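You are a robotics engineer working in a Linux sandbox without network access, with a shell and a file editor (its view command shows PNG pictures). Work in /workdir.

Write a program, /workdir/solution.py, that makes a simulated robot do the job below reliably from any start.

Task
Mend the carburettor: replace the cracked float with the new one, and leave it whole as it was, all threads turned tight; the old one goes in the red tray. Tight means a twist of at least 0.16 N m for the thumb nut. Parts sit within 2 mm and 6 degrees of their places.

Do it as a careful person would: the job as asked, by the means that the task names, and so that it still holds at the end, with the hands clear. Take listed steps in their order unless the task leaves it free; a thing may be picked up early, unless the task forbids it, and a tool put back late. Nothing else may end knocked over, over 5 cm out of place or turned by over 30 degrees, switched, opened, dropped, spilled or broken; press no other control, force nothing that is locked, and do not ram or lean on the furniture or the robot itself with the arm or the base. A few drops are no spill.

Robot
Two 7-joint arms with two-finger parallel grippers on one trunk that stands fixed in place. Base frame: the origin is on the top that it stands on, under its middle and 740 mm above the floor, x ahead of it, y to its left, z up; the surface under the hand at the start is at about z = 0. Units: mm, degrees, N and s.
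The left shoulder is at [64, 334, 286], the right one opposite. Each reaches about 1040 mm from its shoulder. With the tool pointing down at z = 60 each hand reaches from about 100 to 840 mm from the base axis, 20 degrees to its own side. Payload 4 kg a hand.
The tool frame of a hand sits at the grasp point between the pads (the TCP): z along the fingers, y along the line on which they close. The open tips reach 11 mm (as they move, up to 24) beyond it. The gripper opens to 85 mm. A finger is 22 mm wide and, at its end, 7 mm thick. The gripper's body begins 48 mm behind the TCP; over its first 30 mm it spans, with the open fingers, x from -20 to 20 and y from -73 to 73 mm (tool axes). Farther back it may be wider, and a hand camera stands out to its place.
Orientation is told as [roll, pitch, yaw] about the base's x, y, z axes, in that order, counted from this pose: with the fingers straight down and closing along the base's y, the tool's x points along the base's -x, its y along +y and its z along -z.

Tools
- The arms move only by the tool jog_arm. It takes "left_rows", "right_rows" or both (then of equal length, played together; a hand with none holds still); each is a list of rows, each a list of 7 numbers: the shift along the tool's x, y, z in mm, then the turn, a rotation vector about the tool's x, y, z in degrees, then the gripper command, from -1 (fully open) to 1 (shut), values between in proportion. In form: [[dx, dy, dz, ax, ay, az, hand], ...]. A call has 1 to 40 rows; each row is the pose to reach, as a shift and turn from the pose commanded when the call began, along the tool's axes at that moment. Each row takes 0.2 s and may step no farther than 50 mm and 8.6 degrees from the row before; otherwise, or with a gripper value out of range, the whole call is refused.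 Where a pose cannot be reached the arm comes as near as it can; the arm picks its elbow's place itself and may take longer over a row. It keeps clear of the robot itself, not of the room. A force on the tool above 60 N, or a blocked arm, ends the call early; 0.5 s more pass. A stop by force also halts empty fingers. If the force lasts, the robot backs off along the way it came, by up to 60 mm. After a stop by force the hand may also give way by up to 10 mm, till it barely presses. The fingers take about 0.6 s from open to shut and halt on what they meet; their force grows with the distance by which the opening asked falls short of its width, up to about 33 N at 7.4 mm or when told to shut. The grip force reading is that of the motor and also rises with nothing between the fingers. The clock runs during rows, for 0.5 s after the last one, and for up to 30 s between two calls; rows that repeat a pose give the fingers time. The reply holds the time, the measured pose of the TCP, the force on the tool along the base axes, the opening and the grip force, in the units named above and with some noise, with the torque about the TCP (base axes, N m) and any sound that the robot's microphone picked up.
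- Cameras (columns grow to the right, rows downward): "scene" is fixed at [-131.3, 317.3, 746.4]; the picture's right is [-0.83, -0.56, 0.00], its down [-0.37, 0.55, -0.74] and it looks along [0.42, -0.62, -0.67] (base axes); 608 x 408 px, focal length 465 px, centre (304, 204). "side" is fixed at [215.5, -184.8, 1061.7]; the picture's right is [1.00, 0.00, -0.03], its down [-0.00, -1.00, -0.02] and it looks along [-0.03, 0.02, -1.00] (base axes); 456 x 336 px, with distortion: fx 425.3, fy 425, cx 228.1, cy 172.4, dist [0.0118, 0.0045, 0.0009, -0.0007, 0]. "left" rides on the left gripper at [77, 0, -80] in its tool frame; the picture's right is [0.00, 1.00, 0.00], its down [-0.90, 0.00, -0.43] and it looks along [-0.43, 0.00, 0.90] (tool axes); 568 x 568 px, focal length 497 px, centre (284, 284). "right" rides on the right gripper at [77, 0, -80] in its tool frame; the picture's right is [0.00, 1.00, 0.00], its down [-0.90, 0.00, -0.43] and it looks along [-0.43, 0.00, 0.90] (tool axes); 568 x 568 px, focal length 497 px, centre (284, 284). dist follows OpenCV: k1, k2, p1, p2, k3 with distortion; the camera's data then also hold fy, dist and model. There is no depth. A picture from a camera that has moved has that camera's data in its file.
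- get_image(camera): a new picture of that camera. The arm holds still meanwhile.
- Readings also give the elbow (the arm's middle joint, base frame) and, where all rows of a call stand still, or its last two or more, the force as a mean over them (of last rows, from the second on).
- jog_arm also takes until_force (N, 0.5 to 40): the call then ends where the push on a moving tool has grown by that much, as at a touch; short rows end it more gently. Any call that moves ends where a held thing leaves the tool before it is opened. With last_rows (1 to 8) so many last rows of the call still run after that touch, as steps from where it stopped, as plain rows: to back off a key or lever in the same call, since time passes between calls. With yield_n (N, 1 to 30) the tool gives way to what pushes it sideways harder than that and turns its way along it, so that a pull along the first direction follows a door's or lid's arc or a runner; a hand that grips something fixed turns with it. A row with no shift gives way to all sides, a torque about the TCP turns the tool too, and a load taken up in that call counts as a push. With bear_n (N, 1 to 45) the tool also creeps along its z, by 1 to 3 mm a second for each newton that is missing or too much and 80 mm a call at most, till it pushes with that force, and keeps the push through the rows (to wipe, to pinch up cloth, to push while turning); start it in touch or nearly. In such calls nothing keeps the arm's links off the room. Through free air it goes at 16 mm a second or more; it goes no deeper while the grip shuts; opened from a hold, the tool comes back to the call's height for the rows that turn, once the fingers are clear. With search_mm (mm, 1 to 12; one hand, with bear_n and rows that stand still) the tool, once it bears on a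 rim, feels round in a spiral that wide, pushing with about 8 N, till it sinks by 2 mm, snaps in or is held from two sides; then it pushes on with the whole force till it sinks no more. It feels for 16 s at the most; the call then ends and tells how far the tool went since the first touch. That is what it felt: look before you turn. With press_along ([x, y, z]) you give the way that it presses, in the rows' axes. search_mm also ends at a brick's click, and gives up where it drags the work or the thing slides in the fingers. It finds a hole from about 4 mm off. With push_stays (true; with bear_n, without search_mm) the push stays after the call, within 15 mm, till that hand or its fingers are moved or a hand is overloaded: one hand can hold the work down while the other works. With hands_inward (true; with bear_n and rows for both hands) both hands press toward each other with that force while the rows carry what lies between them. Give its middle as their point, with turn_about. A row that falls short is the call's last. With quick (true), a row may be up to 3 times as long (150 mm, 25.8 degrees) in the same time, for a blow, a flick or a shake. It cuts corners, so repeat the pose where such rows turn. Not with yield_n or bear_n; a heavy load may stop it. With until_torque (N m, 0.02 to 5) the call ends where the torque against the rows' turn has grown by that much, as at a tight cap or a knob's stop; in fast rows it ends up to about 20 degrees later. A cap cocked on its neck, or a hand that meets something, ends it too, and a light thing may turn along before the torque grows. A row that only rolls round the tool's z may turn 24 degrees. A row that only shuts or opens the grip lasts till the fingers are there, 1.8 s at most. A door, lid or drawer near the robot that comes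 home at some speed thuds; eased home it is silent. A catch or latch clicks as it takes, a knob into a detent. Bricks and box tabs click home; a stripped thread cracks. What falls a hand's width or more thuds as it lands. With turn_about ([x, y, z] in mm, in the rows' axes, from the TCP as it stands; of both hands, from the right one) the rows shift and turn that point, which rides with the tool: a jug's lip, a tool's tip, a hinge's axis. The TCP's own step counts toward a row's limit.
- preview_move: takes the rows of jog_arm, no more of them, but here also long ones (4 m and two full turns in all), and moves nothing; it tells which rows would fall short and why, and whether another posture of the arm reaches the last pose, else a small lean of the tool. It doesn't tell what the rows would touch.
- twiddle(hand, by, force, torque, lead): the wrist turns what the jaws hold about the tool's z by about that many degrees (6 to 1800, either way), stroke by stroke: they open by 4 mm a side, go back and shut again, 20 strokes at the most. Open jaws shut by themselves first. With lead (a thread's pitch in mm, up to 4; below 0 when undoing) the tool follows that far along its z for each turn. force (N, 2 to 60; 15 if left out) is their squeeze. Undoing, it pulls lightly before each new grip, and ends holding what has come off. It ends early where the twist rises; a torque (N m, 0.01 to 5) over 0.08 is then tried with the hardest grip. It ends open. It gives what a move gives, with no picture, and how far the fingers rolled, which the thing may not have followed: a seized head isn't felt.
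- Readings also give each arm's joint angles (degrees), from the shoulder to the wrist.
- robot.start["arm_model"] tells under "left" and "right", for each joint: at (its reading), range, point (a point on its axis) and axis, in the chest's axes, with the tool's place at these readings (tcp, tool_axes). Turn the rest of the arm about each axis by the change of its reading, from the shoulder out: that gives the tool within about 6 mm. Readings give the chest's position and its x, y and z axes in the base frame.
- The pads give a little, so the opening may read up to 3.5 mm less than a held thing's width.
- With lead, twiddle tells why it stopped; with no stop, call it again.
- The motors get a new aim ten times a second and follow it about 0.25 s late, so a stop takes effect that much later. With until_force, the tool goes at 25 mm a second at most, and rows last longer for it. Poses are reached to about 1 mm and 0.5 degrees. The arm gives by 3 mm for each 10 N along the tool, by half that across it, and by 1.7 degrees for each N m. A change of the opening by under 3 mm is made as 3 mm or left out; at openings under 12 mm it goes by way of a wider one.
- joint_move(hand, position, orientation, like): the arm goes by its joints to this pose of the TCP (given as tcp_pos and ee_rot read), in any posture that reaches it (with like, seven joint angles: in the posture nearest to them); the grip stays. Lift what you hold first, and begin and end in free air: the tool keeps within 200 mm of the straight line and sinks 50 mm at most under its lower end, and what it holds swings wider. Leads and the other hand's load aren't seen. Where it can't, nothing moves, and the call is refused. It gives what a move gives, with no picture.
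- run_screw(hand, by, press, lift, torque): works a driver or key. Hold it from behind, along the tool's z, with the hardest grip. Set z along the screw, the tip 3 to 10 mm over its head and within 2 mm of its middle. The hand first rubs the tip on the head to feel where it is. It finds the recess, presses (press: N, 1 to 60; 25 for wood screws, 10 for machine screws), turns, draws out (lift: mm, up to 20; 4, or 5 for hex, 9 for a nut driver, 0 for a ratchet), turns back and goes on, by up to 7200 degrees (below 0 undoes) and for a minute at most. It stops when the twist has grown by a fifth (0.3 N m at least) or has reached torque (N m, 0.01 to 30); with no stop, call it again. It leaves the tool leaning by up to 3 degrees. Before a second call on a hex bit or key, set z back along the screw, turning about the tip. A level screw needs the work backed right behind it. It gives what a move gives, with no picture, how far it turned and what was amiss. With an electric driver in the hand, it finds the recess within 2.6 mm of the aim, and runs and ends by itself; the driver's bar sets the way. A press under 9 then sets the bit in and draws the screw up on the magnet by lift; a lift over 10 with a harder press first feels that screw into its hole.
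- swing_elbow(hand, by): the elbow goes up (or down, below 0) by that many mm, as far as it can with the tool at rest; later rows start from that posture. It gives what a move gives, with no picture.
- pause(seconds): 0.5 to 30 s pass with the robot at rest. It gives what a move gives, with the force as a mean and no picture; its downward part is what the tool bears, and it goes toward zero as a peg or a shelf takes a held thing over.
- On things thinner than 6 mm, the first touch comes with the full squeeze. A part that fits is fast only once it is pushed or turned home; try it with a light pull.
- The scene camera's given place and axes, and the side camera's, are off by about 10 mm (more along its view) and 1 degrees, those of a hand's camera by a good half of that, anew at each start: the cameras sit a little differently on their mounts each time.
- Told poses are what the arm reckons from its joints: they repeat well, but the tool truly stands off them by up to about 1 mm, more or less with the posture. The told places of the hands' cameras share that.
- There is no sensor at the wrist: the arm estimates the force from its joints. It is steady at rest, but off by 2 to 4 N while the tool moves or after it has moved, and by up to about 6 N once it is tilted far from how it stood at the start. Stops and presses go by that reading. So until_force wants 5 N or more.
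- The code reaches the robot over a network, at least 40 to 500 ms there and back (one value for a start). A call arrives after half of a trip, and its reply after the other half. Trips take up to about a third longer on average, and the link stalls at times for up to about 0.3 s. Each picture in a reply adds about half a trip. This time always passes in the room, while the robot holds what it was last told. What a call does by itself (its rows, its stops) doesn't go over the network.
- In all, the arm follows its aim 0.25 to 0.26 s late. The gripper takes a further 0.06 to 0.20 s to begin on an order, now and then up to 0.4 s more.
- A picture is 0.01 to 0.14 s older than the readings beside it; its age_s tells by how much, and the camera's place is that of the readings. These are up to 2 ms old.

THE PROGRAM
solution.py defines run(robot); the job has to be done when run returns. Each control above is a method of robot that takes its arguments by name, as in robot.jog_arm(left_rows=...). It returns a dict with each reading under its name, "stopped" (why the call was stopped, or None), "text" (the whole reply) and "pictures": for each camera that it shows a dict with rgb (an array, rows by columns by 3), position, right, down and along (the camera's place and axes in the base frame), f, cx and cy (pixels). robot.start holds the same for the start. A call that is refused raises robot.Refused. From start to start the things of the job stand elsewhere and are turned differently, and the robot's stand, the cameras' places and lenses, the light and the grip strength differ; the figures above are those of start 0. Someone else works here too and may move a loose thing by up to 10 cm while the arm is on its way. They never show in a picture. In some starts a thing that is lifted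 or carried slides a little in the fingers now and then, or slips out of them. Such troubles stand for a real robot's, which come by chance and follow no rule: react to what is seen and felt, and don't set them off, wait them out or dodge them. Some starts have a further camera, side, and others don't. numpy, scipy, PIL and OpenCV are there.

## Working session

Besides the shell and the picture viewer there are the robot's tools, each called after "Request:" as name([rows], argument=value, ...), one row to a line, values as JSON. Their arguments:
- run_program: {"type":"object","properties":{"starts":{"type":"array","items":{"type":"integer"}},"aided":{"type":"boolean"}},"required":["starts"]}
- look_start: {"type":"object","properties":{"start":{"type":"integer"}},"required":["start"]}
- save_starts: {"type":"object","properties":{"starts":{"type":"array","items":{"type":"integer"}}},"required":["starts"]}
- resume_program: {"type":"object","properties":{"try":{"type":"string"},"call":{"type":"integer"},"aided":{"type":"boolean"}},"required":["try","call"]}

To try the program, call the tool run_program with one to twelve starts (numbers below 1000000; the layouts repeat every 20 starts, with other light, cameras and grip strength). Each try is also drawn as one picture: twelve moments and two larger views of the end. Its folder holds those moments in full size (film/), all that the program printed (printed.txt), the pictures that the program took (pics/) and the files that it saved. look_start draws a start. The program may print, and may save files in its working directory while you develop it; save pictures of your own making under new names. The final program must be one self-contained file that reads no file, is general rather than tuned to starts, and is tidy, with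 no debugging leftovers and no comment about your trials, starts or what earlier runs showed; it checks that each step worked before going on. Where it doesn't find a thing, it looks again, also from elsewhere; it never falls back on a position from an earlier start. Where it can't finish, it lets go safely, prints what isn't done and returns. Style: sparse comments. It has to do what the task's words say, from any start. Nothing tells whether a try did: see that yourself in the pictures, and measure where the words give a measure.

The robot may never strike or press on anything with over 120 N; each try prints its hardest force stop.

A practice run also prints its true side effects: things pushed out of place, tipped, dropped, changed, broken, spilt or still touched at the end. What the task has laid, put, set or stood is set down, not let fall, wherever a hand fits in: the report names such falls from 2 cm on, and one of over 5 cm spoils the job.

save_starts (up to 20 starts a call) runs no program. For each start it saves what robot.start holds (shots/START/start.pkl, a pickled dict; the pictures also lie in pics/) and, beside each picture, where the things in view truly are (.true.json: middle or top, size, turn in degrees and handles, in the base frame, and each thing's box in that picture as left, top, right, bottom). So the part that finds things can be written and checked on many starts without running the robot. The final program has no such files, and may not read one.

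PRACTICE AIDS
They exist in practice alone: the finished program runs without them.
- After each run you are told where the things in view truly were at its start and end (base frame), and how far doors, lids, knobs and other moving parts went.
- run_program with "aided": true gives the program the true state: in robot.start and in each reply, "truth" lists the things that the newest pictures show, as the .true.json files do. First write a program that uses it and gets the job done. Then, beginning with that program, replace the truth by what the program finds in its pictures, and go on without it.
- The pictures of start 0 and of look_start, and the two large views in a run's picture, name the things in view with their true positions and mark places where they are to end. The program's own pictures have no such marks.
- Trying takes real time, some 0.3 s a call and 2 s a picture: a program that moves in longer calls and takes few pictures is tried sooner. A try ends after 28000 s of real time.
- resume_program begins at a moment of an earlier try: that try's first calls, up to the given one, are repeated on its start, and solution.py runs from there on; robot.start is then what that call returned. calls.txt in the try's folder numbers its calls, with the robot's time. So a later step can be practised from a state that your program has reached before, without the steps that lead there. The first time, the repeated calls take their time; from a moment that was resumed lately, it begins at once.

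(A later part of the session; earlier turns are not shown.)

```bash
cd /workdir && cat dev/p2_room.py
```

```text
# ---------------------------------------------------------------- free space

FLIP = np.diag([-1.0, 1.0, -1.0])


class Pose(NamedTuple):
    """TCP, the direction in which the camera stands out, and where the fingers lean to (its length in degrees)."""
    p: np.ndarray
    heading: float
    lean: np.ndarray = np.zeros(3)

    @property
    def axes(self):
        return spin(np.cross(self.lean, UP)) @ spin(UP * (self.heading - 180)) @ FLIP

    @property
    def pitch(self):
        return float(self.lean @ toward(self.heading))

    def level(self, z):
        return self._replace(p=at(self.p, z))

    def shifted(self, by):
        return self._replace(p=self.p + by)

    def resembles(self, other):
        return np.linalg.norm(self.p - other.p) < 70 and np.linalg.norm(turn_of(self.axes.T @ other.axes)) < 25


def aimed(spot, target, heading, pitch):
    """The pose that puts a point of the tool frame on the target, a little higher where the fingers slant."""
    pose = Pose(target, heading, toward(heading) * pitch)
    return pose.shifted(UP * min(0.17 * abs(pitch), 7) - pose.axes @ spot)


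def hand_balls(opening):
    """The hand and the wrist as balls in the tool frame: x, y, z, radius."""
    half = opening / 2
    balls = [(x, side * y, z, r) for side in (-1, 1) for x in (-5, 5) for y, z, r in (
        (half + 4, 16, 7), (half + 4, 2, 7), (half + 8, -14, 10), (half + 16, -34, 12), (half / 2 + 38, -62, 15))]
    balls += [(0, 0, -75, 28), (0, 0, -115, 45), (90, 0, -88, 26), (55, 0, -100, 18), (-50, 0, -108, 26), (50, 0, -155, 50)]
    return np.array(balls + [(0, 0, -z, 52) for z in range(160, 341, 60)], float)


class Room:
    """What stands on the table, as upright posts (x, y, radius, height), the leaning leaflet and the table's edge."""

    def __init__(self, shoulders, parts):
        self.fixtures = [(0, 0, 65, 250), (0, 0, 25, 1200), *((x, y, 55, 330) for x, y, _ in shoulders)]
        self.stand = np.vstack([shoulder + hoop([60], 0) for shoulder in shoulders])
        self.parts, self.tray, self.leaflet, self.idle_arm = parts, None, None, None
        self.grid = np.array([500.0, 0, 0]) + lattice(760, 15)
        self.bare, self.edges = np.zeros((0, 3)), None

    def map(self, views):
        """Add the stretches of bare table that the views show."""
        around = self.grid[:, None] + hoop([15, 35, 55], 0)
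        bare = np.any([view.colours(around) == COLOURS.index("table") for view in views], 0).mean(1) > 0.95
        self.bare, self.grid = np.vstack([self.bare, self.grid[bare & (self.grid[:, 0] > 0)]]), self.grid[~bare]
        self.edges = ConvexHull(np.vstack([self.bare, self.stand])[:, :2]).equations

    def inside(self, points):
        """How far the points are from leaving the known table; there may be a wall beyond it."""
        return 55 - np.max(points[..., :2] @ self.edges[:, :2].T + self.edges[:, 2], -1)

    def gap(self, points, without=None):
        posts = self.fixtures + [post for part in self.parts if part is not without for post in part.posts]
        if self.tray:
            walls = self.tray.place + border(TRAY[0] / 2, TRAY[1] / 2, 0) @ spin(UP * self.tray.yaw).T
            posts += [(x, y, 9, TRAY[2]) for x, y, _ in walls]
        x, y, radius, height = np.transpose(posts)
        gaps = np.maximum(np.hypot(points[:, :1] - x, points[:, 1:2] - y) - radius, points[:, 2:] - height).min(1)
        if not self.leaflet:
            return gaps
        foot, facing, _ = self.leaflet
        width, depth, height = LEAFLET
        across, behind, z = (points - foot) @ toward(facing + 90), (foot - points) @ toward(facing), points[:, 2]
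        face = (z * depth - behind * height) / np.hypot(depth, height)
        return np.minimum(gaps, np.max([abs(across) - width / 2 - 30, -behind, behind - depth, z - height, face], axis=0))

    def clearance(self, balls, without=None):
        return float(np.min(self.gap(balls[:, :3], without) - balls[:, 3]))

    def leeway(self, balls, without=None):
        """The clearance, also from the table's edge and the idle arm."""
        idle = np.min(cdist(balls[:, :3], self.idle_arm[:, :3]) - self.idle_arm[:, 3], 1)
        return min(self.clearance(balls, without), float(np.min(np.minimum(self.inside(balls), idle) - balls[:, 3])))

    def open_places(self, places):
        return places[(self.gap(places) > -15) & (self.inside(places) > 0)]
```

```bash
cd /workdir && cat dev/p3_motion.py
```

```text
# ---------------------------------------------------------------- the arm

class Arm:
    WRIST, NEAREST, FARTHEST = 310.0, 275.0, 716.0

    def __init__(self, robot, side):
        self.robot, self.side, self.state = robot, side, robot.start
        self.sense = 1 if side == "right" else -1
        joints = robot.start["arm_model"][side]["point"]
        self.shoulder = at(joints[0], joints[1][2]) + robot.start["chest position"]
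        camera = robot.start["pictures"][side]
        self.camera, self.gaze = (camera["position"] - self.p) @ self.axes, camera["along"] @ self.axes
        self.opening, self.load = 85.0, None
        self.sync()

    def read(self, name):
        return np.array(self.state[f"{self.side}_{name}"], float)

    @property
    def p(self):
        return self.read("tcp_pos")

    @property
    def axes(self):
        return Rotation.from_euler("xyz", self.read("ee_rot"), degrees=True).as_matrix() @ FLIP

    @property
    def width(self):
        return float(self.read("width"))

    def sync(self):
        """Take the measured pose for the commanded one."""
        self.aim = p, axes = self.p, self.axes
        lean = toward(bearing(axes[:, 2])) * np.degrees(np.arccos(min(-axes[2, 2], 1.0)))
        heading = bearing(spin(np.cross(UP, lean)) @ axes[:, 0])
        roughly = self.outward(p) + self.sense * self.read("joint angles")[6]
        self.pose = Pose(p, roughly + wrap(heading - roughly), lean)

    def links(self):
        """Points along the arm, to leave out of a picture."""
        joints = [at(self.shoulder, 30), self.shoulder, self.read("elbow"), *(self.p - self.axes[:, 2] * d for d in (self.WRIST, 60))]
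        return np.vstack([np.linspace(a, b, 14) for a, b in zip(joints, joints[1:])])

    def body(self, pose, hand):
        """The hand's balls and some for the forearm, in the base frame."""
        axes = pose.axes
        wrist = pose.p - axes[:, 2] * self.WRIST
        forearm = np.linspace(wrist, at((wrist + self.shoulder) / 2, self.shoulder[2] + 230), 5)
        return np.c_[np.vstack([pose.p + hand[:, :3] @ axes.T, forearm]), np.r_[hand[:, 3], [50] * 5]]

    def outward(self, p):
        return bearing(p - self.shoulder)

    def twist(self, pose):
        return pose.heading - self.outward(pose.p)

    def reaches(self, pose):
        """Whether the wrist is neither too near the shoulder nor too far from it."""
        wrist = pose.p - pose.axes[:, 2] * self.WRIST - self.shoulder
        return np.hypot(*wrist[:2]) >= self.NEAREST - max(0.0, wrist[2] - 50) / 3 and np.linalg.norm(wrist) <= self.FARTHEST

    def leaning(self, p, twist):
        """The pose at p that leans no farther than the arm's reach demands."""
        out = self.outward(p)
        poses = (Pose(p, out + twist, toward(out) * lean) for lean in sorted(range(-50, 51, 2), key=abs))
        return next(filter(self.reaches, poses), Pose(p, out + twist))

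    def arc(self, a, b, lag=1.0):
        """Poses from a to b on a curve about the shoulder; with more lag the wrist turns later."""
        first, last = (np.array([apart(q.p, self.shoulder), self.outward(q.p), q.p[2], self.twist(q)]) for q in (a, b))
        poses = [a]
        for share in np.linspace(0, 1, 2 + int(max(apart(a.p, b.p) / 30, abs(b.heading - a.heading) / 13))):
            radius, out, z, twist = first + (last - first) * share ** np.array([1 / lag, 1 / lag, 1, lag])
            poses.append(self.leaning(at(self.shoulder + toward(out) * radius, z), twist))
        return poses + [b] if apart(a.p, b.p) > 20 or abs(a.heading - b.heading) > 20 else [a, b]

    def call(self, name, **arguments):
        self.state = getattr(self.robot, name)(**arguments)
        if self.load and self.width < 2 * self.load.radius - 9:
            self.load = None
            self.sync()
            raise Slipped

    def play(self, rows, **options):
        """Run rows of shifts and turns; False if the arm was stopped or fell short."""
        rows = [[float(v) for v in (*row, 1 - self.opening / 42.5)] for row in rows]
        self.call("jog_arm", **{self.side + "_rows": rows}, **options)
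        if self.state["stopped"] or "out of reach" in self.state["text"]:
            self.sync()
            return False
        p, axes = self.aim
        self.aim = (p + axes @ rows[-1][:3], axes @ spin(rows[-1][3:6]))
        return True

    def move(self, *poses, step=35, **options):
        """Go through the poses on straight lines; False if the arm was stopped or fell short."""
        path = []
        for a, b in zip((self.pose, *poses), poses):
            turn = np.hypot(b.heading - a.heading, 1.2 * np.linalg.norm(b.lean - a.lean))
            turn = max(turn, np.linalg.norm(turn_of(a.axes.T @ b.axes)))
            count = int(max(1, np.ceil(np.linalg.norm(b.p - a.p) / step), np.ceil(turn / 7)))
            path += [Pose(*(u + (v - u) * k / count for u, v in zip(a, b))) for k in range(1, count + 1)]
        while path:
            p, axes = self.aim
            rows = [[*axes.T @ (q.p - p), *turn_of(axes.T @ q.axes)] for q in path[:40]]
            rows = list(itertools.takewhile(lambda row: np.linalg.norm(row[3:]) < 160, rows))
            if not self.play(rows, **options):
                return False
            self.pose, path = path[len(rows) - 1], path[len(rows):]
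        return True

    def straighten(self):
        """Lift the hand and take the plain posture with the elbow up, in which all joints have room."""
        self.move(self.pose.level(max(self.p[2], 370)))
        pose = self.leaning(self.p, np.clip(self.twist(self.pose), -100, 100))
        angles = Rotation.from_matrix(pose.axes @ FLIP).as_euler("xyz", degrees=True)
        like = [self.sense * self.outward(pose.p), 20, 0, 85, 0, 80, float(self.sense * self.twist(pose))]
        with suppress(self.robot.Refused):
            self.call("joint_move", hand=self.side, position=pose.p.tolist(), orientation=angles.tolist(), like=like)
            self.sync()

    def feel(self, z, force):
        """Go straight up or down to z; False if a touch holds the tool back."""
        goal, (line, axes) = self.pose.level(z), self.aim
        for _ in range(5):
            before = self.p[2]
            if self.move(goal, step=4, until_force=force):
                return True
            self.aim, self.pose = (at(line, self.p[2]), axes), goal.level(self.p[2])
            if abs(self.p[2] - before) < 0.7:
                break
        return False

    def roll(self, angle, sink=0.0):
        """Turn about the fingers, slowly enough for the wrist to do it without the elbow."""
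        count = int(np.ceil(abs(angle) / 10.5))
        if not self.play(np.linspace(0, [0, 0, sink, 0, 0, angle], count + 1)[1:]):
            raise Trouble("the wrist was stopped in a turn")
        self.pose = Pose(self.pose.p - UP * sink, self.pose.heading - angle)

    def rest(self):
        self.play([[0] * 6])

    def settle(self):
        """Take up the servo's standing error."""
        for _ in range(4):
            if apart(self.p, self.pose.p) <= 0.45 and abs(self.p[2] - self.pose.p[2]) <= 0.7:
                return
            self.aim = (self.p, self.aim[1])
            self.move(self.pose, self.pose)

    def open_to(self, opening):
        self.opening, self.load = opening, None
        self.rest()

    def shut(self, kind):
        """Close on a part; False, with the fingers open again, if the width is not the part's."""
        self.open_to(0.0)
        if not 2 * kind.radius - 3 < self.width < kind.radius + kind.extent + 2.5:
            self.open_to(kind.opening)
            return False
        self.load = kind
        return True
```

```bash
cd /workdir && cat dev/p4_job.py
```

```text
# ---------------------------------------------------------------- the job

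HOVER, STROKE, TIGHT = 45.0, 210.0, 0.19
PADS = np.array([0.0, 0.0, 18.0])
NUDGES = [np.zeros(3)] * 2 + [toward(a) * r for r, count in ((1.1, 4), (2.2, 7)) for a in np.arange(count) * 360 / count]
HALF_TURN = np.arange(0, 180, 20.0)
TABLE = np.array([450.0, 0, 0]) + lattice(760, 7)


def find_leaflet(views, carb):
    """The leaflet stands near the carburettor and faces it."""
    places, found = carb + lattice(440, 22), []
    for yaw in np.arange(0, 360, 9):
        facing = ((carb - places) @ toward(yaw) > 70) & (abs((carb - places) @ toward(yaw + 90)) < 330)
        found += match(views, LEAFLET_PATTERN, places[facing], (yaw,))
    return sharpen(views, LEAFLET_PATTERN, max(found, key=lambda m: m.score), 30, 9)


def studs(place, yaw):
    return [at(place, NUT.seat) + sign * STUD * toward(yaw) for sign in (1, -1)]


def adjust(sightings, mount, carb):
    """The camera mount and the carburettor's place that explain sightings of the nuts best, and how many fit."""
    def misfit(x):
        nuts, errors = studs(x[6:8], x[8]), []
        for view, k, pixel in sightings:
            view.remount(x[:6])
            errors.append((view.project(nuts[k]) - pixel) * np.linalg.norm(nuts[k] - view.eye) / view.f)
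        return np.concatenate([np.ravel(errors) / 0.2, x[:6] / [5, 5, 12, 0.6, 0.6, 0.6]])

    best = least_squares(misfit, [*mount, *carb.place[:2], carb.yaw], loss="soft_l1")
    agreeing = np.sum(np.linalg.norm(best.fun[:-6].reshape(-1, 2), axis=1) < 5)
    return best.x[:6], Match(at(best.x[6:], 0), best.x[8], agreeing)


class Hold(NamedTuple):
    """A part's top and axes in the tool frame, and the hand's pitch at the grip."""
    offset: np.ndarray
    turn: np.ndarray
    pitch: float

    @property
    def level(self):
        """The pitch at which the part would be upright."""
        return float(np.degrees(np.arctan2(self.turn[0, 2], -self.turn[2, 2])))


class Part:
    def __init__(self, name, kind):
        self.name, self.kind = name, kind
        self.top, self.axes = None, np.eye(3)  # as last seen; no top while it is held or lost
        self.seat, self.seat_yaw = None, None  # its top when fitted with the hand's heading there, and its own
        self.hold = None

    def stand(self, top, yaw=0.0):
        self.top, self.axes = top, spin(UP * yaw)

    @property
    def upright(self):
        return self.axes[2, 2] > 0.99

    @property
    def foot(self):
        return at(self.top - self.axes[:, 2] * self.kind.height / 2, self.top[2] - self.kind.below(self.axes))

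    @property
    def line(self):
        """The heading that a grip must have, give or take half a turn; None if any will do."""
        if abs(self.axes[2, 2]) < 0.99:
            return bearing(self.axes[:, 2])
        return bearing(self.axes[:, 0]) if self.kind is COVER else None

    @property
    def on_seat(self):
        return self.seat is not None and self.upright and apart(self.top, self.seat.p) < 4 and self.top[2] > self.kind.seat - 4

    @property
    def posts(self):
        if self.top is None:
            return []
        kind, height = self.kind, self.top[2] + np.max(self.kind.shell @ self.axes[2]) + 4
        if kind is COVER and self.upright:
            return [(*(self.top + self.axes[:, 0] * x)[:2], r, height) for x, r in ((0, kind.radius), (STUD, 8), (-STUD, 8))]
        return [(*self.foot[:2], kind.extent, height)]

    def held_at(self, pose):
        return Hold((self.top - pose.p) @ pose.axes * [1, 0, 1], pose.axes.T @ self.axes, pose.pitch)

    def righting(self, hold):
        """The pitch at which to set it down: turned toward upright if that gets it over, else as it was taken."""
        low, high = self.kind.pitches
        pitch = float(np.clip(hold.level, low, high))
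        enough = min(abs(hold.level - hold.pitch), high - low) - 15
        return pitch if abs(pitch - hold.pitch) >= enough else hold.pitch


class Job:
    def __init__(self, robot):
        self.robot = robot
        self.arms = [Arm(robot, side) for side in ("left", "right")]
        self.arm, self.held, self.carb, self.refused = None, None, None, []
        self.mount, self.table, self.scene_shift = np.zeros(6), None, np.zeros(3)
        self.nuts = [Part("first nut", NUT), Part("second nut", NUT)]
        self.cover, self.ring = Part("cover", COVER), Part("baffle ring", RING)
        self.old, self.new = Part("cracked float", OLD_FLOAT), Part("new float", NEW_FLOAT)
        self.room = Room([arm.shoulder for arm in self.arms], [*self.nuts, self.cover, self.ring, self.old, self.new])

    def steps(self):
        yield "find the carburettor", self.survey
        for part in (*self.nuts, self.cover, self.ring):
            yield f"take off the {part.name}", partial(self.bring, part, self.lay_aside)
        yield "put the cracked float in the tray", partial(self.bring, self.old, self.lay_in_tray)
        for part in (self.new, self.ring, self.cover, *self.nuts):
            yield f"fit the {part.name}", partial(self.bring, part, self.fit)
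        for nut in self.nuts:
            yield f"tighten the {nut.name}", partial(self.tighten, nut)

    # ------------------------------------------------------------ getting about

    def route(self, goal):
        """The lowest way across to the goal that keeps the hand and its load clear; None if there is none."""
        arm, hand = self.arm, hand_balls(max(self.arm.width, self.arm.opening))
        if self.held:
            load = self.held.hold.offset + self.held.kind.shell[::3] @ self.held.hold.turn.T
            hand = np.vstack([hand, np.c_[load, np.full(len(load), 4)]])

        def clearance(pose):
            return self.room.clearance(arm.body(pose, hand))

        lowest = max(arm.pose.p[2], goal.p[2])
        for level in (lowest, *np.arange(lowest + 10, 400, 10)):
            ends = arm.pose.level(level), goal.level(level)
            needed = min(12, *(clearance(pose.level(max(level, 290))) - 3 for pose in ends))
            for lag in (1, 3, 1 / 3):
                across = arm.arc(*ends, lag)
                if all(clearance(pose) >= needed for pose in across):
                    return [pose if arm.reaches(pose) else arm.leaning(pose.p, arm.twist(pose)) for pose in across]
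        return None

    def travel(self, goal):
        """Go to the goal; False, with a note to avoid it, if the arm does not get there."""
        arm = self.arm
        for _ in range(2):
            across = self.route(goal)
            if across and arm.move(across[0], *across, across[-1], goal):
                return True
            if across and "force" in (arm.state["stopped"] or ""):
                raise Trouble("the arm met something on its way")
            if "at its end" not in arm.state["text"]:
                break
            arm.straighten()
        self.refused.append(goal)
        return False

    def roomiest(self, spot, target, opening, part=None, worth=None):
        """The best pose that puts a point of the tool frame on the target; None where the hand has no room."""
        arm, hand, out = self.arm, hand_balls(opening), self.arm.outward(target)
        line, (low, high) = (part.line, part.kind.pitches) if part else (None, NUT.pitches)
        twists = range(-150, 151, 15) if line is None else wrap(line - out + np.array([0, 180]))
        best, best_rate = None, -np.inf
        for twist, pitch in itertools.product(twists, sorted({low, high, *range(-40, high, 5)}, key=abs)):
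            pose = aimed(spot, target, out + twist, pitch)
            rate = -0.02 * abs(twist) - 0.3 * abs(pitch) - 0.3 * max(-pitch, 0) - 18 * bool(pitch) + (worth(pose) if worth else 0)
            if rate + 25 > best_rate and abs(twist) < 165 and arm.reaches(pose) and arm.reaches(pose.shifted(UP * HOVER)):
                gap = self.room.leeway(arm.body(pose, hand), part)
                rate += min(gap, 30 * (gap - 4), 25) - 300 * sum(map(pose.resembles, self.refused))
                if gap > (-10 if part else 3) and rate > best_rate:
                    best, best_rate = pose, rate
        return best

    # ------------------------------------------------------------ looking

    def look(self):
        self.arm.rest()
        return View(self.robot.get_image(camera=self.arm.side)["pictures"][self.arm.side], self.mount, self.table)

    def look_at(self, point, distance):
        """A view of the point from this distance or, for want of room, a greater one; None if there is none."""
        arm = self.arm
        for more in (0, 0, 60, 120):
            pose = self.roomiest(arm.camera + arm.gaze * (distance + more), point, arm.width)
            if pose and self.travel(pose):
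                return self.look()
        return None

    def scene(self, picture=None):
        view = View(picture or self.robot.get_image(camera="scene")["pictures"]["scene"])
        view.eye = view.eye + self.scene_shift
        for arm in self.arms:
            view.blank(arm.links(), 50)
        return view

    def engage(self, cost):
        """Pick the working arm and park the other; False if that changes nothing."""
        arm, idle = sorted(self.arms, key=cost)
        if arm is self.arm:
            return False
        rest = at(idle.shoulder + toward(np.sign(idle.shoulder[1]) * 5) * 270, 430)
        idle.move(idle.pose.level(max(idle.p[2], 350)), Pose(rest, idle.outward(rest) + np.clip(idle.twist(idle.pose), -140, 140)))
        self.arm, self.room.idle_arm = arm, np.vstack([np.insert(idle.links(), 3, 50, 1), idle.body(idle.pose, hand_balls(85))])
        arm.straighten()
        return True

    def circle(self, place, z):
        """Views from over a place with the wrist turned three ways."""
        twists = np.array([1, 0, -1]) * np.copysign(100, self.arm.twist(self.arm.pose))
        views = [self.look() for twist in twists if self.travel(self.arm.leaning(at(place, z), twist))]
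        if not views:
            raise Trouble("the hand does not get over the carburettor")
        return views

    def survey(self):
        pictures = self.robot.start["pictures"]
        first, plain = self.scene(pictures["scene"]), View(pictures["scene"])
        for guess in match([plain], CARB_PATTERN, TABLE[TABLE[:, 0] > 0], HALF_TURN, 3):
            guess = sharpen([plain], CARB_PATTERN, guess, 9, 15)
            if guess.score < 1.5 or min(apart(arm.shoulder, guess.place) for arm in self.arms) > 700:
                continue
            self.engage(lambda arm: apart(arm.shoulder, guess.place))
            views = self.circle(guess.place, 310)
            carb = sharpen(views, CARB_PATTERN, match(views, CARB_PATTERN, guess.place + lattice(110, 7), HALF_TURN)[0], 8, 12)
            if carb.score > 1.6:
                break
        else:
            raise Trouble("the carburettor is not to be seen")
        self.scene_shift = carb.place - guess.place
        first.eye = first.eye + self.scene_shift
        self.room.leaflet = foot, facing, _ = find_leaflet([*views, first, self.scene()], carb.place)
        if self.engage(lambda arm: apart(arm.shoulder, carb.place) - 0.3 * (arm.shoulder - foot) @ toward(facing)):
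            views = self.circle(carb.place, 310)
        self.table = np.median([view.table for view in views], 0)
        self.chart(self.calibrate(carb, views), [*views, first, self.scene()])

    def calibrate(self, guess, high_views):
        """Work out both the camera's mount and the carburettor's place from views of its nuts."""
        for z in (205, 235, 195):
            views, carb, mount = high_views + self.circle(guess.place, z), guess, np.zeros(6)
            for reach in (14, 2):
                sightings = []
                for view in views:
                    view.remount(mount)
                    expected = carb if reach < 10 else sharpen([view], CARB_PATTERN, guess, 18, 6)
                    for k, nut in enumerate(studs(expected.place, expected.yaw)):
                        fit = view.locate(NUT, nut, np.eye(3), lattice(reach, 0.6), FREE)
                        if fit.support > 0.5:
                            sightings.append((view, k, view.project(fit.top)))
                mount, carb = adjust(sightings, mount, carb)
            if carb.score >= 8:
                self.mount = mount
                return carb
        raise Trouble("the carburettor's nuts are not to be made out")

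    def chart(self, carb, views):
        """Note the seats of the parts, the free table, the tray and the new float."""
        arm, room, self.carb = self.arm, self.room, carb.place
        heading = arm.outward(self.carb) + wrap(carb.yaw - arm.outward(self.carb), 180)
        for nut, top in zip(self.nuts, studs(self.carb, carb.yaw)):
            nut.top, nut.seat = top, Pose(top, arm.outward(top) + STROKE / 2)
            room.fixtures.append((*top[:2], 5, 131))
        for part in (self.cover, self.ring, self.old):
            part.stand(at(self.carb, part.kind.seat), heading)
            part.seat = Pose(part.top, heading)
        room.fixtures += [(*self.carb[:2], radius, height) for radius, height in ((72, 8), (55, 86), (8, 114))]
        room.map(views)
        places = room.open_places(TABLE)
        tray = sharpen(views, TRAY_PATTERN, match(views, TRAY_PATTERN, places, HALF_TURN)[0], 8, 14)
        spare = sharpen(views, part_pattern(NEW_FLOAT), match(views, part_pattern(NEW_FLOAT), places)[0], 6, 0)
        room.tray = tray if tray.score > 0.3 else None
        self.new.top = at(spare.place, NEW_FLOAT.height) if spare.score > 0.5 else None

    def measure(self, part, reach):
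        """Fit an upright part near the place where it was last seen; False if it is not there."""
        fit = self.look().locate(part.kind, part.top, part.axes, lattice(reach, 0.5), FLAT)
        if fit.support > 0.42:
            part.top, part.axes = fit.top, fit.axes
        return fit.support > 0.42

    def gauge(self, nut):
        """Measure the height of a nut on its stud; False if it is not there."""
        fit = self.look().locate(NUT, at(nut.seat.p, nut.top[2]), np.eye(3), lattice(4, 0.25, UP), RISE)
        if fit.support > 0.4:
            nut.top = fit.top
        return fit.support > 0.4

    def hunt(self, pattern, yaws, near, perches=np.zeros((0, 3))):
        """Places that have the thing's colours, as seen near its last place, where the scene shows it, then all over."""
        def likely():
            yield near
            for found in match([self.scene()], pattern, self.room.open_places(TABLE), yaws, 3):
                yield found.place
            left = self.room.bare
            while len(left):
                place = left[np.argmin(np.linalg.norm(left - near, axis=1))]
                left = left[np.linalg.norm(left - place, axis=1) > 150]
                yield place

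        tried = []
        for place in likely():
            view = self.look_at(place, 330)
            if view:
                self.room.map([view])
< truncated lines 305-307 >
....7 and sum(np.linalg.norm(found.place - other) < 15 for other in tried) < 2:
                        tried.append(found.place)
                        yield found.place

    def find(self, part, near):
        """Search for a part, however it lies, on the table or on the carburettor."""
        kind, part.top = part.kind, None
        twins = [other.foot for other in self.room.parts if other.kind is kind and other.top is not None]
        perches = at(self.carb, kind.seat - kind.height) + lattice(45, 3)
        for place in self.hunt(part_pattern(kind), HALF_TURN if kind is COVER else (0.0,), at(near, 0), perches):
            view = all(np.linalg.norm(place - twin) > 16 for twin in twins) and self.look_at(place + UP * kind.height / 2, 220)
            fit = view and view.recognise(kind, place)
            if fit and fit.support > 0.6:
                part.top, part.axes = fit.top, fit.axes
                return
        raise Trouble(f"the {part.name} is not to be found")

    def see_tray(self, view, near):
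        found = sharpen([view], TRAY_PATTERN, match([view], TRAY_PATTERN, near + lattice(40, 6), HALF_TURN)[0], 8, 14)
        if found.score > 0.8:
            self.room.tray = found
        return found.score > 0.8

    def find_tray(self):
        for place in self.hunt(TRAY_PATTERN, HALF_TURN, self.room.tray.place if self.room.tray else self.carb):
            view = self.look_at(place, 330)
            if view and self.see_tray(view, place):
                return
        raise Trouble("the tray is not to be found")

    def in_hand(self, part):
        """The held part as the camera sees it; None if it has tipped or slid too far in the fingers."""
        view, arm, kind = self.look(), self.arm, part.kind
        top, axes = arm.p + arm.axes @ part.hold.offset, arm.axes @ part.hold.turn
        free = view.locate(kind, top, axes, lattice(10, 0.5, arm.axes[:, 0], arm.axes[:, 2]), [*FREE, [0, 0, 0, *arm.axes[:, 1]]])
        slide = free.top[2] - top[2]
        flat = view.locate(kind, top + UP * slide * (abs(slide) > 1.2), axes, lattice(5, 0.5), FLAT)
        tipped = np.linalg.norm(turn_of(free.axes @ flat.axes.T)) > 4 and free.support > flat.support
        return None if flat.support < 0.42 or tipped or abs(slide) > 6 else flat

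    # ------------------------------------------------------------ taking

    def bring(self, part, put):
        for _ in range(14):
            try:
                if self.take(part) and put(part):
                    return
            except Slipped:
                self.held = None
                self.arm.open_to(part.kind.opening)
                self.find(part, self.arm.p)
                if put == self.lay_aside and part.foot[2] < 20:
                    return
        raise Trouble(f"the {part.name} could not be brought to its place")

    def grip_pose(self, part):
        """How to take a part: for one that has fallen over, so that it can be turned back."""
        def worth(pose):
            return 2 * abs(part.righting(part.held_at(pose)) - pose.pitch)

        if part.on_seat:
            return Pose(part.top + UP * part.kind.grip, part.seat.heading)
        pose = self.roomiest(PADS, self.pads_place(part), part.kind.opening, part, worth)
        if pose is None:
            raise Trouble(f"there is no room to grip the {part.name}")
        return pose

    def pads_place(self, part):
        return part.foot + UP * (part.kind.height + part.kind.grip) - PADS

    def realigned(self, grip, part):
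        turn = 0.0 if part.line is None else wrap(part.line - grip.heading, 180)
        return aimed(PADS, self.pads_place(part), grip.heading + turn, grip.pitch)

    def reach(self, part):
        """Bring the open fingers round a part, looking again on the way."""
        arm = self.arm
        if arm.opening != part.kind.opening:
            if apart(arm.p, self.carb) < 70:
                arm.move(arm.pose.level(max(arm.pose.p[2], 170)))
            arm.open_to(part.kind.opening)
        if part.top is None or not part.upright:
            self.find(part, self.carb if part.top is None else part.top)
        for _ in range(6):
            grip = self.grip_pose(part)
            if not self.travel(grip.shifted(UP * HOVER)):
                continue
            if part.upright and not self.measure(part, 5 if part.on_seat else 14):
                self.find(part, part.top)
                continue
            grip = self.realigned(grip, part)
            arm.move(grip.shifted(UP * HOVER))
            if arm.feel(grip.p[2], 10):
                if part.upright and abs(grip.pitch) < 1 and self.measure(part, 4):
                    arm.move(self.realigned(grip, part))
                return arm.settle()
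            arm.move(grip.shifted(UP * HOVER))
            self.refused.append(grip)
            if not part.upright:
                self.find(part, part.top)
        raise Trouble(f"the fingers do not get round the {part.name}")

    def take(self, part):
        arm, kind = self.arm, part.kind
        self.reach(part)
        if part.seat_yaw is None and part.on_seat:
            part.seat, part.seat_yaw = Pose(part.top, arm.pose.heading), bearing(part.axes[:, 0])
            if part is self.old:
                self.new.seat, self.new.seat_yaw = self.ring.seat.level(kind.seat), 0.0
        if kind is NUT and part.on_seat:
            self.unscrew(part)
        else:
            part.hold = part.held_at(arm.pose._replace(p=arm.p))
            if not arm.shut(kind):
                return False
        if part.on_seat and not arm.feel(kind.seat + kind.grip + kind.lead + 6, 18):
            arm.feel(part.top[2] + kind.grip, 8)
            arm.open_to(kind.opening)
            return False
        self.held, part.top = part, None
        return True

    def unscrew(self, nut):
        """Undo the nut stroke by stroke, till a light pull lifts it."""
        arm = self.arm
        nut.hold = Hold(UP * NUT.grip, FLIP, 0.0)
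        for _ in range(26):
            arm.roll(STROKE, arm.pose.p[2] - nut.top[2] - NUT.grip)
            if not arm.shut(NUT):
                break
            arm.roll(-STROKE, -STROKE / 360)
            if nut.top[2] > NUT.seat + 4 and arm.feel(arm.pose.p[2] + 7, 7):
                return
            arm.open_to(NUT.opening)
            if not self.gauge(nut):
                nut.top = nut.top + UP * STROKE / 360
        raise Trouble(f"the {nut.name} does not come off")

    # ------------------------------------------------------------ putting down

    def resting(self, part, pose, floor):
        """The pose lowered till the held part, or else the fingertips, would touch the floor."""
        drop = part.kind.below(pose.axes @ part.hold.turn) - pose.axes[2] @ part.hold.offset
        return pose.level(floor + max(drop, 24))

    def set_down(self, part, pose, floor):
        """Lower the held part till it stands, and let go; False if it meets something higher up."""
        arm, kind, rest = self.arm, part.kind, self.resting(part, pose, floor)
        arm.feel(rest.p[2] - 6, 6)
        down = arm.p[2] < rest.p[2] + 13
        if down:
            arm.open_to(kind.opening)
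            self.held, part.top, part.axes = None, arm.p + arm.axes @ part.hold.offset, arm.axes @ part.hold.turn
            if abs(pose.pitch - part.hold.level) < 30:
                part.stand(at(part.top, floor + kind.height), bearing(part.axes[:, 0]))
        arm.move(rest.shifted(UP * HOVER))
        return down

    def free_spots(self, part, pitches):
        """Places and headings, nearest to the carburettor first, at which the hand has room for all these pitches."""
        arm, room, kind, hand = self.arm, self.room, part.kind, hand_balls(part.kind.opening)
        places = room.bare[room.gap(room.bare) > kind.extent + 35]
        places = places[np.argsort(np.linalg.norm(places - self.carb, axis=1))]
        for place, twist in itertools.product(places, (0, 45, -45, 90, -90, 135, -135) if any(pitches) else (0,)):
            heading, target = arm.outward(place) + twist, at(place, kind.height + kind.grip) - PADS
            poses = (aimed(PADS, target, heading, pitch) for pitch in (0.0, *pitches))
            if arm.reaches(Pose(at(place, 190), heading)) and all(
                    arm.reaches(q) and arm.reaches(q.shifted(UP * HOVER)) and room.leeway(arm.body(q, hand)) > 18 for q in poses):
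                yield aimed(PADS, target, heading, pitches[0])

    def lay_aside(self, part):
        """Set the held part on a free stretch of table, turning it back if it had fallen over."""
        pitch, refused = part.righting(part.hold), []
        spots = self.free_spots(part, [pitch])
        if abs(pitch - part.hold.level) >= 30:
            next_pitch = part.kind.pitches[pitch > part.hold.level]
            spots = itertools.chain(self.free_spots(part, [pitch, next_pitch]), spots)
        for spot in spots:
            if all(apart(spot.p, other.p) > 70 for other in refused):
                pose = self.resting(part, spot, 0.0)
                if self.travel(pose.shifted(UP * HOVER)) and self.set_down(part, pose, 0.0):
                    if part.upright and (abs(pitch - part.hold.pitch) > 5 or not self.measure(part, 14)):
                        self.find(part, part.top)
                    return True
                refused.append(spot)
        raise Trouble(f"there is no free place for the {part.name}")

    def lay_in_tray(self, part):
        kind = part.kind
        if not self.room.tray:
            self.find_tray()
        for _ in range(5):
            place = self.room.tray.place
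            pose = self.roomiest(PADS, at(place, TRAY_FLOOR + kind.height + kind.grip) - PADS, kind.opening)
            if pose is None:
                raise Trouble("there is no room at the tray")
            if abs(part.hold.level) > 2:
                return not self.lay_aside(part)
            if not self.travel(pose.shifted(UP * (HOVER + 10))):
                continue
            if not self.see_tray(self.look(), place):
                self.find_tray()
            elif apart(place, self.room.tray.place) < 7 and self.set_down(part, pose, TRAY_FLOOR):
                return self.in_tray(part)
        raise Trouble("the float could not be lowered into the tray")

    def in_tray(self, part):
        self.travel(self.arm.pose.level(130))
        if not self.see_tray(self.look(), self.room.tray.place):
            self.find_tray()
        if not (part.upright and self.measure(part, 16)):
            self.find(part, part.top)
        inside = abs((part.top - self.room.tray.place) @ spin(UP * self.room.tray.yaw))[:2]
        return part.upright and bool(np.all(inside < np.array(TRAY[:2]) / 2 - 12))

    # ------------------------------------------------------------ fitting

    def fit(self, part):
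        """Lower the held part onto its post or stud; False if it has to be taken again."""
        arm, kind = self.arm, part.kind
        above = kind.seat + kind.grip + kind.lead + 20
        if abs(part.hold.level) < 2 and abs(part.hold.pitch) < 2 and self.travel(part.seat.level(above)):
            for nudge in NUDGES:
                seen = self.in_hand(part)
                if seen is None:
                    break
                turn = wrap(part.seat_yaw - bearing(seen.axes[:, 0]), 180) if kind is COVER else 0.0
                home = Pose(part.seat.p - spin(UP * turn) @ (seen.top - arm.p) + nudge, arm.pose.heading + turn)
                clear = home.p[2] + kind.lead + 3
                arm.move(home.level(max(arm.pose.p[2], clear)))
                if not arm.feel(clear, 8):
                    break
                arm.settle()
                arm.feel(home.p[2] - 2, 10)
                if kind is NUT and arm.p[2] < home.p[2] + kind.lead - 1.3 and self.start_thread():
                    return self.run_down(part, arm.p[2] - home.p[2])
                if kind is not NUT and arm.p[2] < home.p[2] + 3:
                    return self.leave_seated(part)
                arm.feel(clear, 18)
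                arm.move(Pose(at(home.p, clear), part.seat.heading))
            arm.feel(above, 18)
        return not self.lay_aside(part)

    def leave_seated(self, part):
        self.arm.open_to(part.kind.opening)
        self.held = None
        part.stand(part.seat.p, part.seat_yaw)
        self.arm.move(self.arm.pose.shifted(UP * 25))
        return self.measure(part, 4) and apart(part.top, part.seat.p) < 2

    def start_thread(self):
        """Turn the nut onto its stud, and try it with a light pull."""
        arm = self.arm
        arm.move(arm.pose.shifted(-0.7 * UP))
        arm.roll(STROKE, STROKE / 360)
        return not arm.feel(arm.pose.p[2] + 6, 7)

    def run_down(self, nut, height):
        """Screw the nut on from this height over its seat, till it has stopped sinking."""
        arm, seated = self.arm, 0
        self.held = None
        nut.stand(nut.seat.p + UP * height)
        for _ in range(24):
            arm.open_to(NUT.opening)
            arm.roll(-STROKE)
            if not self.gauge(nut):
                nut.top = at(nut.top, max(nut.top[2] - STROKE / 360, NUT.seat))
            seated += nut.top[2] < NUT.seat + 0.6
            if seated == 3:
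                return True
            arm.move(nut.seat.level(nut.top[2] + NUT.grip))
            if not arm.shut(NUT):
                break
            arm.roll(STROKE, min(STROKE / 360, nut.top[2] - NUT.seat))
        raise Trouble(f"the {nut.name} does not go down its stud")

    def tighten(self, nut):
        arm = self.arm
        for _ in range(4):
            self.reach(nut)
            arm.call("twiddle", hand=arm.side, by=120, force=20, lead=1.0, torque=TIGHT)
            tight = "rose to the torque" in arm.state["text"]
            arm.sync()
            arm.move(nut.seat.level(NUT.seat + NUT.grip))
            if tight and self.gauge(nut) and nut.top[2] < NUT.seat + 1.2:
                return
        raise Trouble(f"the {nut.name} does not come tight")

    def withdraw(self):
        """Set down what is still held, and lift the open hand clear."""
        arm = self.arm
        if self.held:
            with suppress(Trouble, Slipped, self.robot.Refused):
                self.lay_aside(self.held)
        if arm.load:
            with suppress(Slipped):
                arm.feel(arm.load.height + arm.load.grip - 3, 6)
            arm.open_to(min(arm.width + 14, 85))
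        arm.move(arm.pose.shifted(UP * HOVER), arm.leaning(at(arm.p, max(arm.p[2] + HOVER, 300)), arm.twist(arm.pose)))


def run(robot):
    job = Job(robot)
    steps = list(job.steps())
    try:
        while steps:
            steps[0][1]()
            steps.pop(0)
        print("The float is replaced and both nuts are tight.")
    except (Trouble, Slipped, robot.Refused) as trouble:
        print(f"Stopped: {trouble}. Not done: " + "; ".join(name for name, _ in steps))
    if job.arm:
        job.withdraw()
```

```bash
cd /workdir && sed -n 280,325p dev/p4_job.py; cat dev/spy.py dev/inject.py
```

```text
    def gauge(self, nut):
        """Measure the height of a nut on its stud; False if it is not there."""
        fit = self.look().locate(NUT, at(nut.seat.p, nut.top[2]), np.eye(3), lattice(4, 0.25, UP), RISE)
        if fit.support > 0.4:
            nut.top = fit.top
        return fit.support > 0.4

    def hunt(self, pattern, yaws, near, perches=np.zeros((0, 3))):
        """Places that have the thing's colours, as seen near its last place, where the scene shows it, then all over."""
        def likely():
            yield near
            for found in match([self.scene()], pattern, self.room.open_places(TABLE), yaws, 3):
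                yield found.place
            left = self.room.bare
            while len(left):
                place = left[np.argmin(np.linalg.norm(left - near, axis=1))]
                left = left[np.linalg.norm(left - place, axis=1) > 150]
                yield place

        tried = []
        for place in likely():
            view = self.look_at(place, 330)
            if view:
                self.room.map([view])
                places = np.vstack([self.room.open_places(place + lattice(200, 3)), perches])
                for found in match([view], pattern, places, yaws, 5):
                    if found.score > 0.7 and sum(np.linalg.norm(found.place - other) < 15 for other in tried) < 2:
                        tried.append(found.place)
                        yield found.place

    def find(self, part, near):
        """Search for a part, however it lies, on the table or on the carburettor."""
        kind, part.top = part.kind, None
        twins = [other.foot for other in self.room.parts if other.kind is kind and other.top is not None]
        perches = at(self.carb, kind.seat - kind.height) + lattice(45, 3)
        for place in self.hunt(part_pattern(kind), HALF_TURN if kind is COVER else (0.0,), at(near, 0), perches):
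            view = all(np.linalg.norm(place - twin) > 16 for twin in twins) and self.look_at(place + UP * kind.height / 2, 220)
            fit = view and view.recognise(kind, place)
            if fit and fit.support > 0.6:
                part.top, part.axes = fit.top, fit.axes
                return
        raise Trouble(f"the {part.name} is not to be found")

    def see_tray(self, view, near):
        found = sharpen([view], TRAY_PATTERN, match([view], TRAY_PATTERN, near + lattice(40, 6), HALF_TURN)[0], 8, 14)


import pickle as _pickle, time as _time, traceback as _tb
_lines = []; _print = print; _S = {}
np.set_printoptions(precision=1, suppress=True, linewidth=220)
def note(*a, loud=False):
    spy = _S['spy']; l = f"{len(spy.log):4d} {spy.last['t']:6.1f} " + '  ' * _S.get('depth', 0) + ' '.join(str(x) for x in a); _lines.append(l)
    if loud:
        _S['loud'] = _S.get('loud', 0) + 1
        if _S['loud'] <= 9: _print(' '.join(l.split())[:150])
def extra(o):
    known = ('left_', 'right_', 'chest', 't:', 'right joints allow', 'left joints allow', 'stops so far')
    return ' | '.join(l for l in o['text'].split('\n') if l and not l.startswith(known))
class Spy:
    def __init__(s, robot):
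        s._r = robot; s.start = robot.start; s.Refused = robot.Refused; s.log = []; s.last = robot.start; s.tag = ''; s.truth = robot.start.get('truth'); s.hook = None
    def __getattr__(s, name):
        def f(**kw):
            if s.hook: kw = s.hook(name, kw) or kw
            o = getattr(s._r, name)(**kw)
            if name not in ('get_image', 'preview_move'): s.last = o
            if o.get('truth') is not None: s.truth = o['truth']
            s.log.append(dict(n=len(s.log) + 1, call=name, kw=kw, tag=s.tag, out={k: v for k, v in o.items() if k != 'pictures'}))
            x = extra(o)
            if name != 'get_image' and x and 'as much as was asked' not in x: note('!', name, x[:400], loud=name != 'twiddle' or 'rose to the torque' not in x)
            return o
        return f
_TN = {'first nut': 'thumb nut', 'second nut': 'thumb nut', 'cover': 'float chamber cover'}
def _true(part, near=None):
    c = [t for t in _S['spy'].truth or [] if t['name'] == _TN.get(part.name, part.name) and 'centre' in t]
    near = part.top if near is None else near
    if not c or near is None: return ''
    t = min(c, key=lambda t: apart(t['centre'], near)); return f"true {t['centre']} yaw {t['yaw']} tilt {t['tilt']}"
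def _tilt(axes): return np.degrees(np.arccos(np.clip(axes[2, 2], -1, 1)))
def _fmt(x):
    if isinstance(x, Part): return x.name
    if isinstance(x, Kind): return 'kind'
    if isinstance(x, View): return 'view'
    if isinstance(x, Pose): return f'P{x.p} h{x.heading:.0f} l{np.linalg.norm(x.lean):.0f} p{x.pitch:.0f}'
    if isinstance(x, Fit): return f'F{x.top} t{_tilt(x.axes):.0f} s{x.support:.2f}'
    if isinstance(x, Match): return f'M{x.place} y{x.yaw:.0f} s{x.score:.2f}'
    if isinstance(x, float): return f'{x:.1f}'
    if isinstance(x, list): return f'[{len(x)}]'
    if callable(x): return x.__name__
    return str(x)
_fits = []
_refine = View.refine
def _spy_refine(s, kind, top, axes, freedoms):
    f = _refine(s, kind, top, axes, freedoms); _fits.append(f)
    _S['refs'].append(dict(n=len(_S['spy'].log), kind=[k for k in ('NUT', 'COVER', 'RING', 'NEW_FLOAT', 'OLD_FLOAT') if globals()[k] is kind][0], tag=_S['spy'].tag, top=f.top, axes=f.axes, support=f.support, dof=len(freedoms)))
    return f
View.refine = _spy_refine
_recognise = View.recognise
def _spy_recognise(s, kind, foot):
    f = _recognise(s, kind, foot); note('. recognise', foot, _fmt(f)); return f
View.recognise = _spy_recognise
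def _wrap(cls, name, enter=False):
    g = getattr(cls, name)
    def f(s, *a, **kw):
        spy = _S['spy']; args = ' '.join(_fmt(x) for x in a); old = spy.tag
        if cls is Job: spy.tag = old + '/' + name; _S['job'] = s
        if enter: note('>', name, args); _S['depth'] = _S.get('depth', 0) + 1
        k = len(_fits)
        try: r = g(s, *a, **kw)
        except Exception as e:
            if enter: _S['depth'] -= 1
            note('x', name, args, repr(e), loud=False); raise
        finally: spy.tag = old
        if enter: _S['depth'] -= 1
        arm = s if cls is Arm else s.arm; more = ''
        if name in ('measure', 'gauge'): more = f"top {a[0].top} yaw {bearing(a[0].axes[:, 0]):.1f} s{max(x.support for x in _fits[k:]):.2f} {_true(a[0])}"
        if name == 'find': more = f"top {a[0].top} tilt {_tilt(a[0].axes):.0f} line {a[0].line} {_true(a[0])}"
        if name == 'in_hand':
            exp = arm.p + arm.axes @ a[0].hold[0]; fr, fl = _fits[-2:]
            more = f"free {(fr.top - exp) @ arm.axes} pitch {turn_of(fr.axes @ (arm.axes @ a[0].hold[1]).T) @ arm.axes[:, 1]:.1f} s{fr.support:.2f} flat {(fl.top - exp) @ arm.axes} s{fl.support:.2f} off {a[0].hold[0]} {_true(a[0], exp)}"
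        if name == 'see_tray': more = f"{_fmt(s.room.tray)} true {[(t['centre'], t['yaw']) for t in spy.truth or [] if t['name'] == 'red tray' and 'centre' in t][:1]}"
        if name == 'chart':
            more = f"mount {s.mount} carb {s.carb} shift {s.scene_shift} leaflet {_fmt(s.room.leaflet)} bare {len(s.room.bare)} {arm.side} tray {_fmt(s.room.tray)} new {s.new.top}"
            _S['cal'] = dict(mount=s.mount, table=s.table, shift=s.scene_shift, side=arm.side, bare=s.room.bare, leaflet=tuple(s.room.leaflet or ()), carb=tuple(a[0]))
        if cls is Arm or name == 'travel': more = f"at {arm.p} err {arm.p - arm.pose.p} tw {arm.twist(arm.pose):.0f} w {arm.width} F {arm.read('wrist_force')} g {arm.read('finger_force')} J {np.round(arm.read('joint angles')).astype(int)}"
        bad = r is False and name in ('measure', 'gauge', 'take', 'shut', 'see_tray', 'set_down', 'calibrate', 'start_thread', 'leave_seated', 'in_tray') or name == 'in_hand' and r is None
        note('<' if enter else '.', name, args, '->', _fmt(r), more, loud=bad or name == 'find')
        return r
    setattr(cls, name, f)
for _n in ('feel', 'settle', 'shut', 'straighten'): _wrap(Arm, _n)
for _n in ('travel', 'measure', 'gauge', 'in_hand', 'see_tray', 'start_thread', 'leave_seated', 'in_tray', 'set_down', 'chart'): _wrap(Job, _n)
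for _n in ('calibrate', 'bring', 'take', 'find', 'find_tray', 'lay_aside', 'lay_in_tray', 'fit', 'tighten', 'withdraw'): _wrap(Job, _n, True)
_run = run
def _hook(spy): return None
def run(robot):
    spy = _S['spy'] = Spy(robot); _S['refs'] = []; spy.hook = _hook(spy); t0 = _time.process_time()
    try: _run(spy)
    except Exception: _print(_tb.format_exc()[-1500:])
    finally:
        _print('calls', len(spy.log), 't', spy.last['t'], 'cpu', round(_time.process_time() - t0))
        _pickle.dump(dict(start={k: v for k, v in spy.start.items() if k != 'pictures'}, log=spy.log, refs=_S['refs'], cal=_S.get('cal')), open('log.pkl', 'wb')); open('notes.txt', 'w').write('\n'.join(_lines) + '\n')
_Q, _MAX = {'first nut': .2, 'second nut': .2, 'cover': .35, 'baffle ring': .25, 'cracked float': .3, 'new float': .3}, 4
def _hook(spy):
    rng = np.random.default_rng(int(abs(spy.start['pictures']['scene']['position'][0]) * 100)); done = []
    def hook(name, kw):
        job = _S.get('job')
        if not (name == 'jog_arm' and job and job.held and job.arm.load and spy.tag.endswith('/travel') and len(done) < _MAX): return None
        key = job.arm.side + '_rows'; rows = kw[key]
        if len(rows) < 5 or rng.random() > _Q[job.held.name] * (0.4 if job.held.name in done else 1): return None
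        k = int(rng.integers(2, len(rows) - 1)); rows = [list(r) for r in rows[:k + 2]]
        for r in rows[k:]: r[6] = max(-1.0, 1 - (job.arm.width + 9) / 42.5)
        done.append(job.held.name); o = spy._r.jog_arm(**{key: (rows + [rows[-1]] * 2)[-40:]}); note('INJECT drop', job.held.name, o[job.arm.side + '_tcp_pos'], loud=True)
        return {key: [[0, 0, 0, 0, 0, 0, 1.0]]}
    return hook
```

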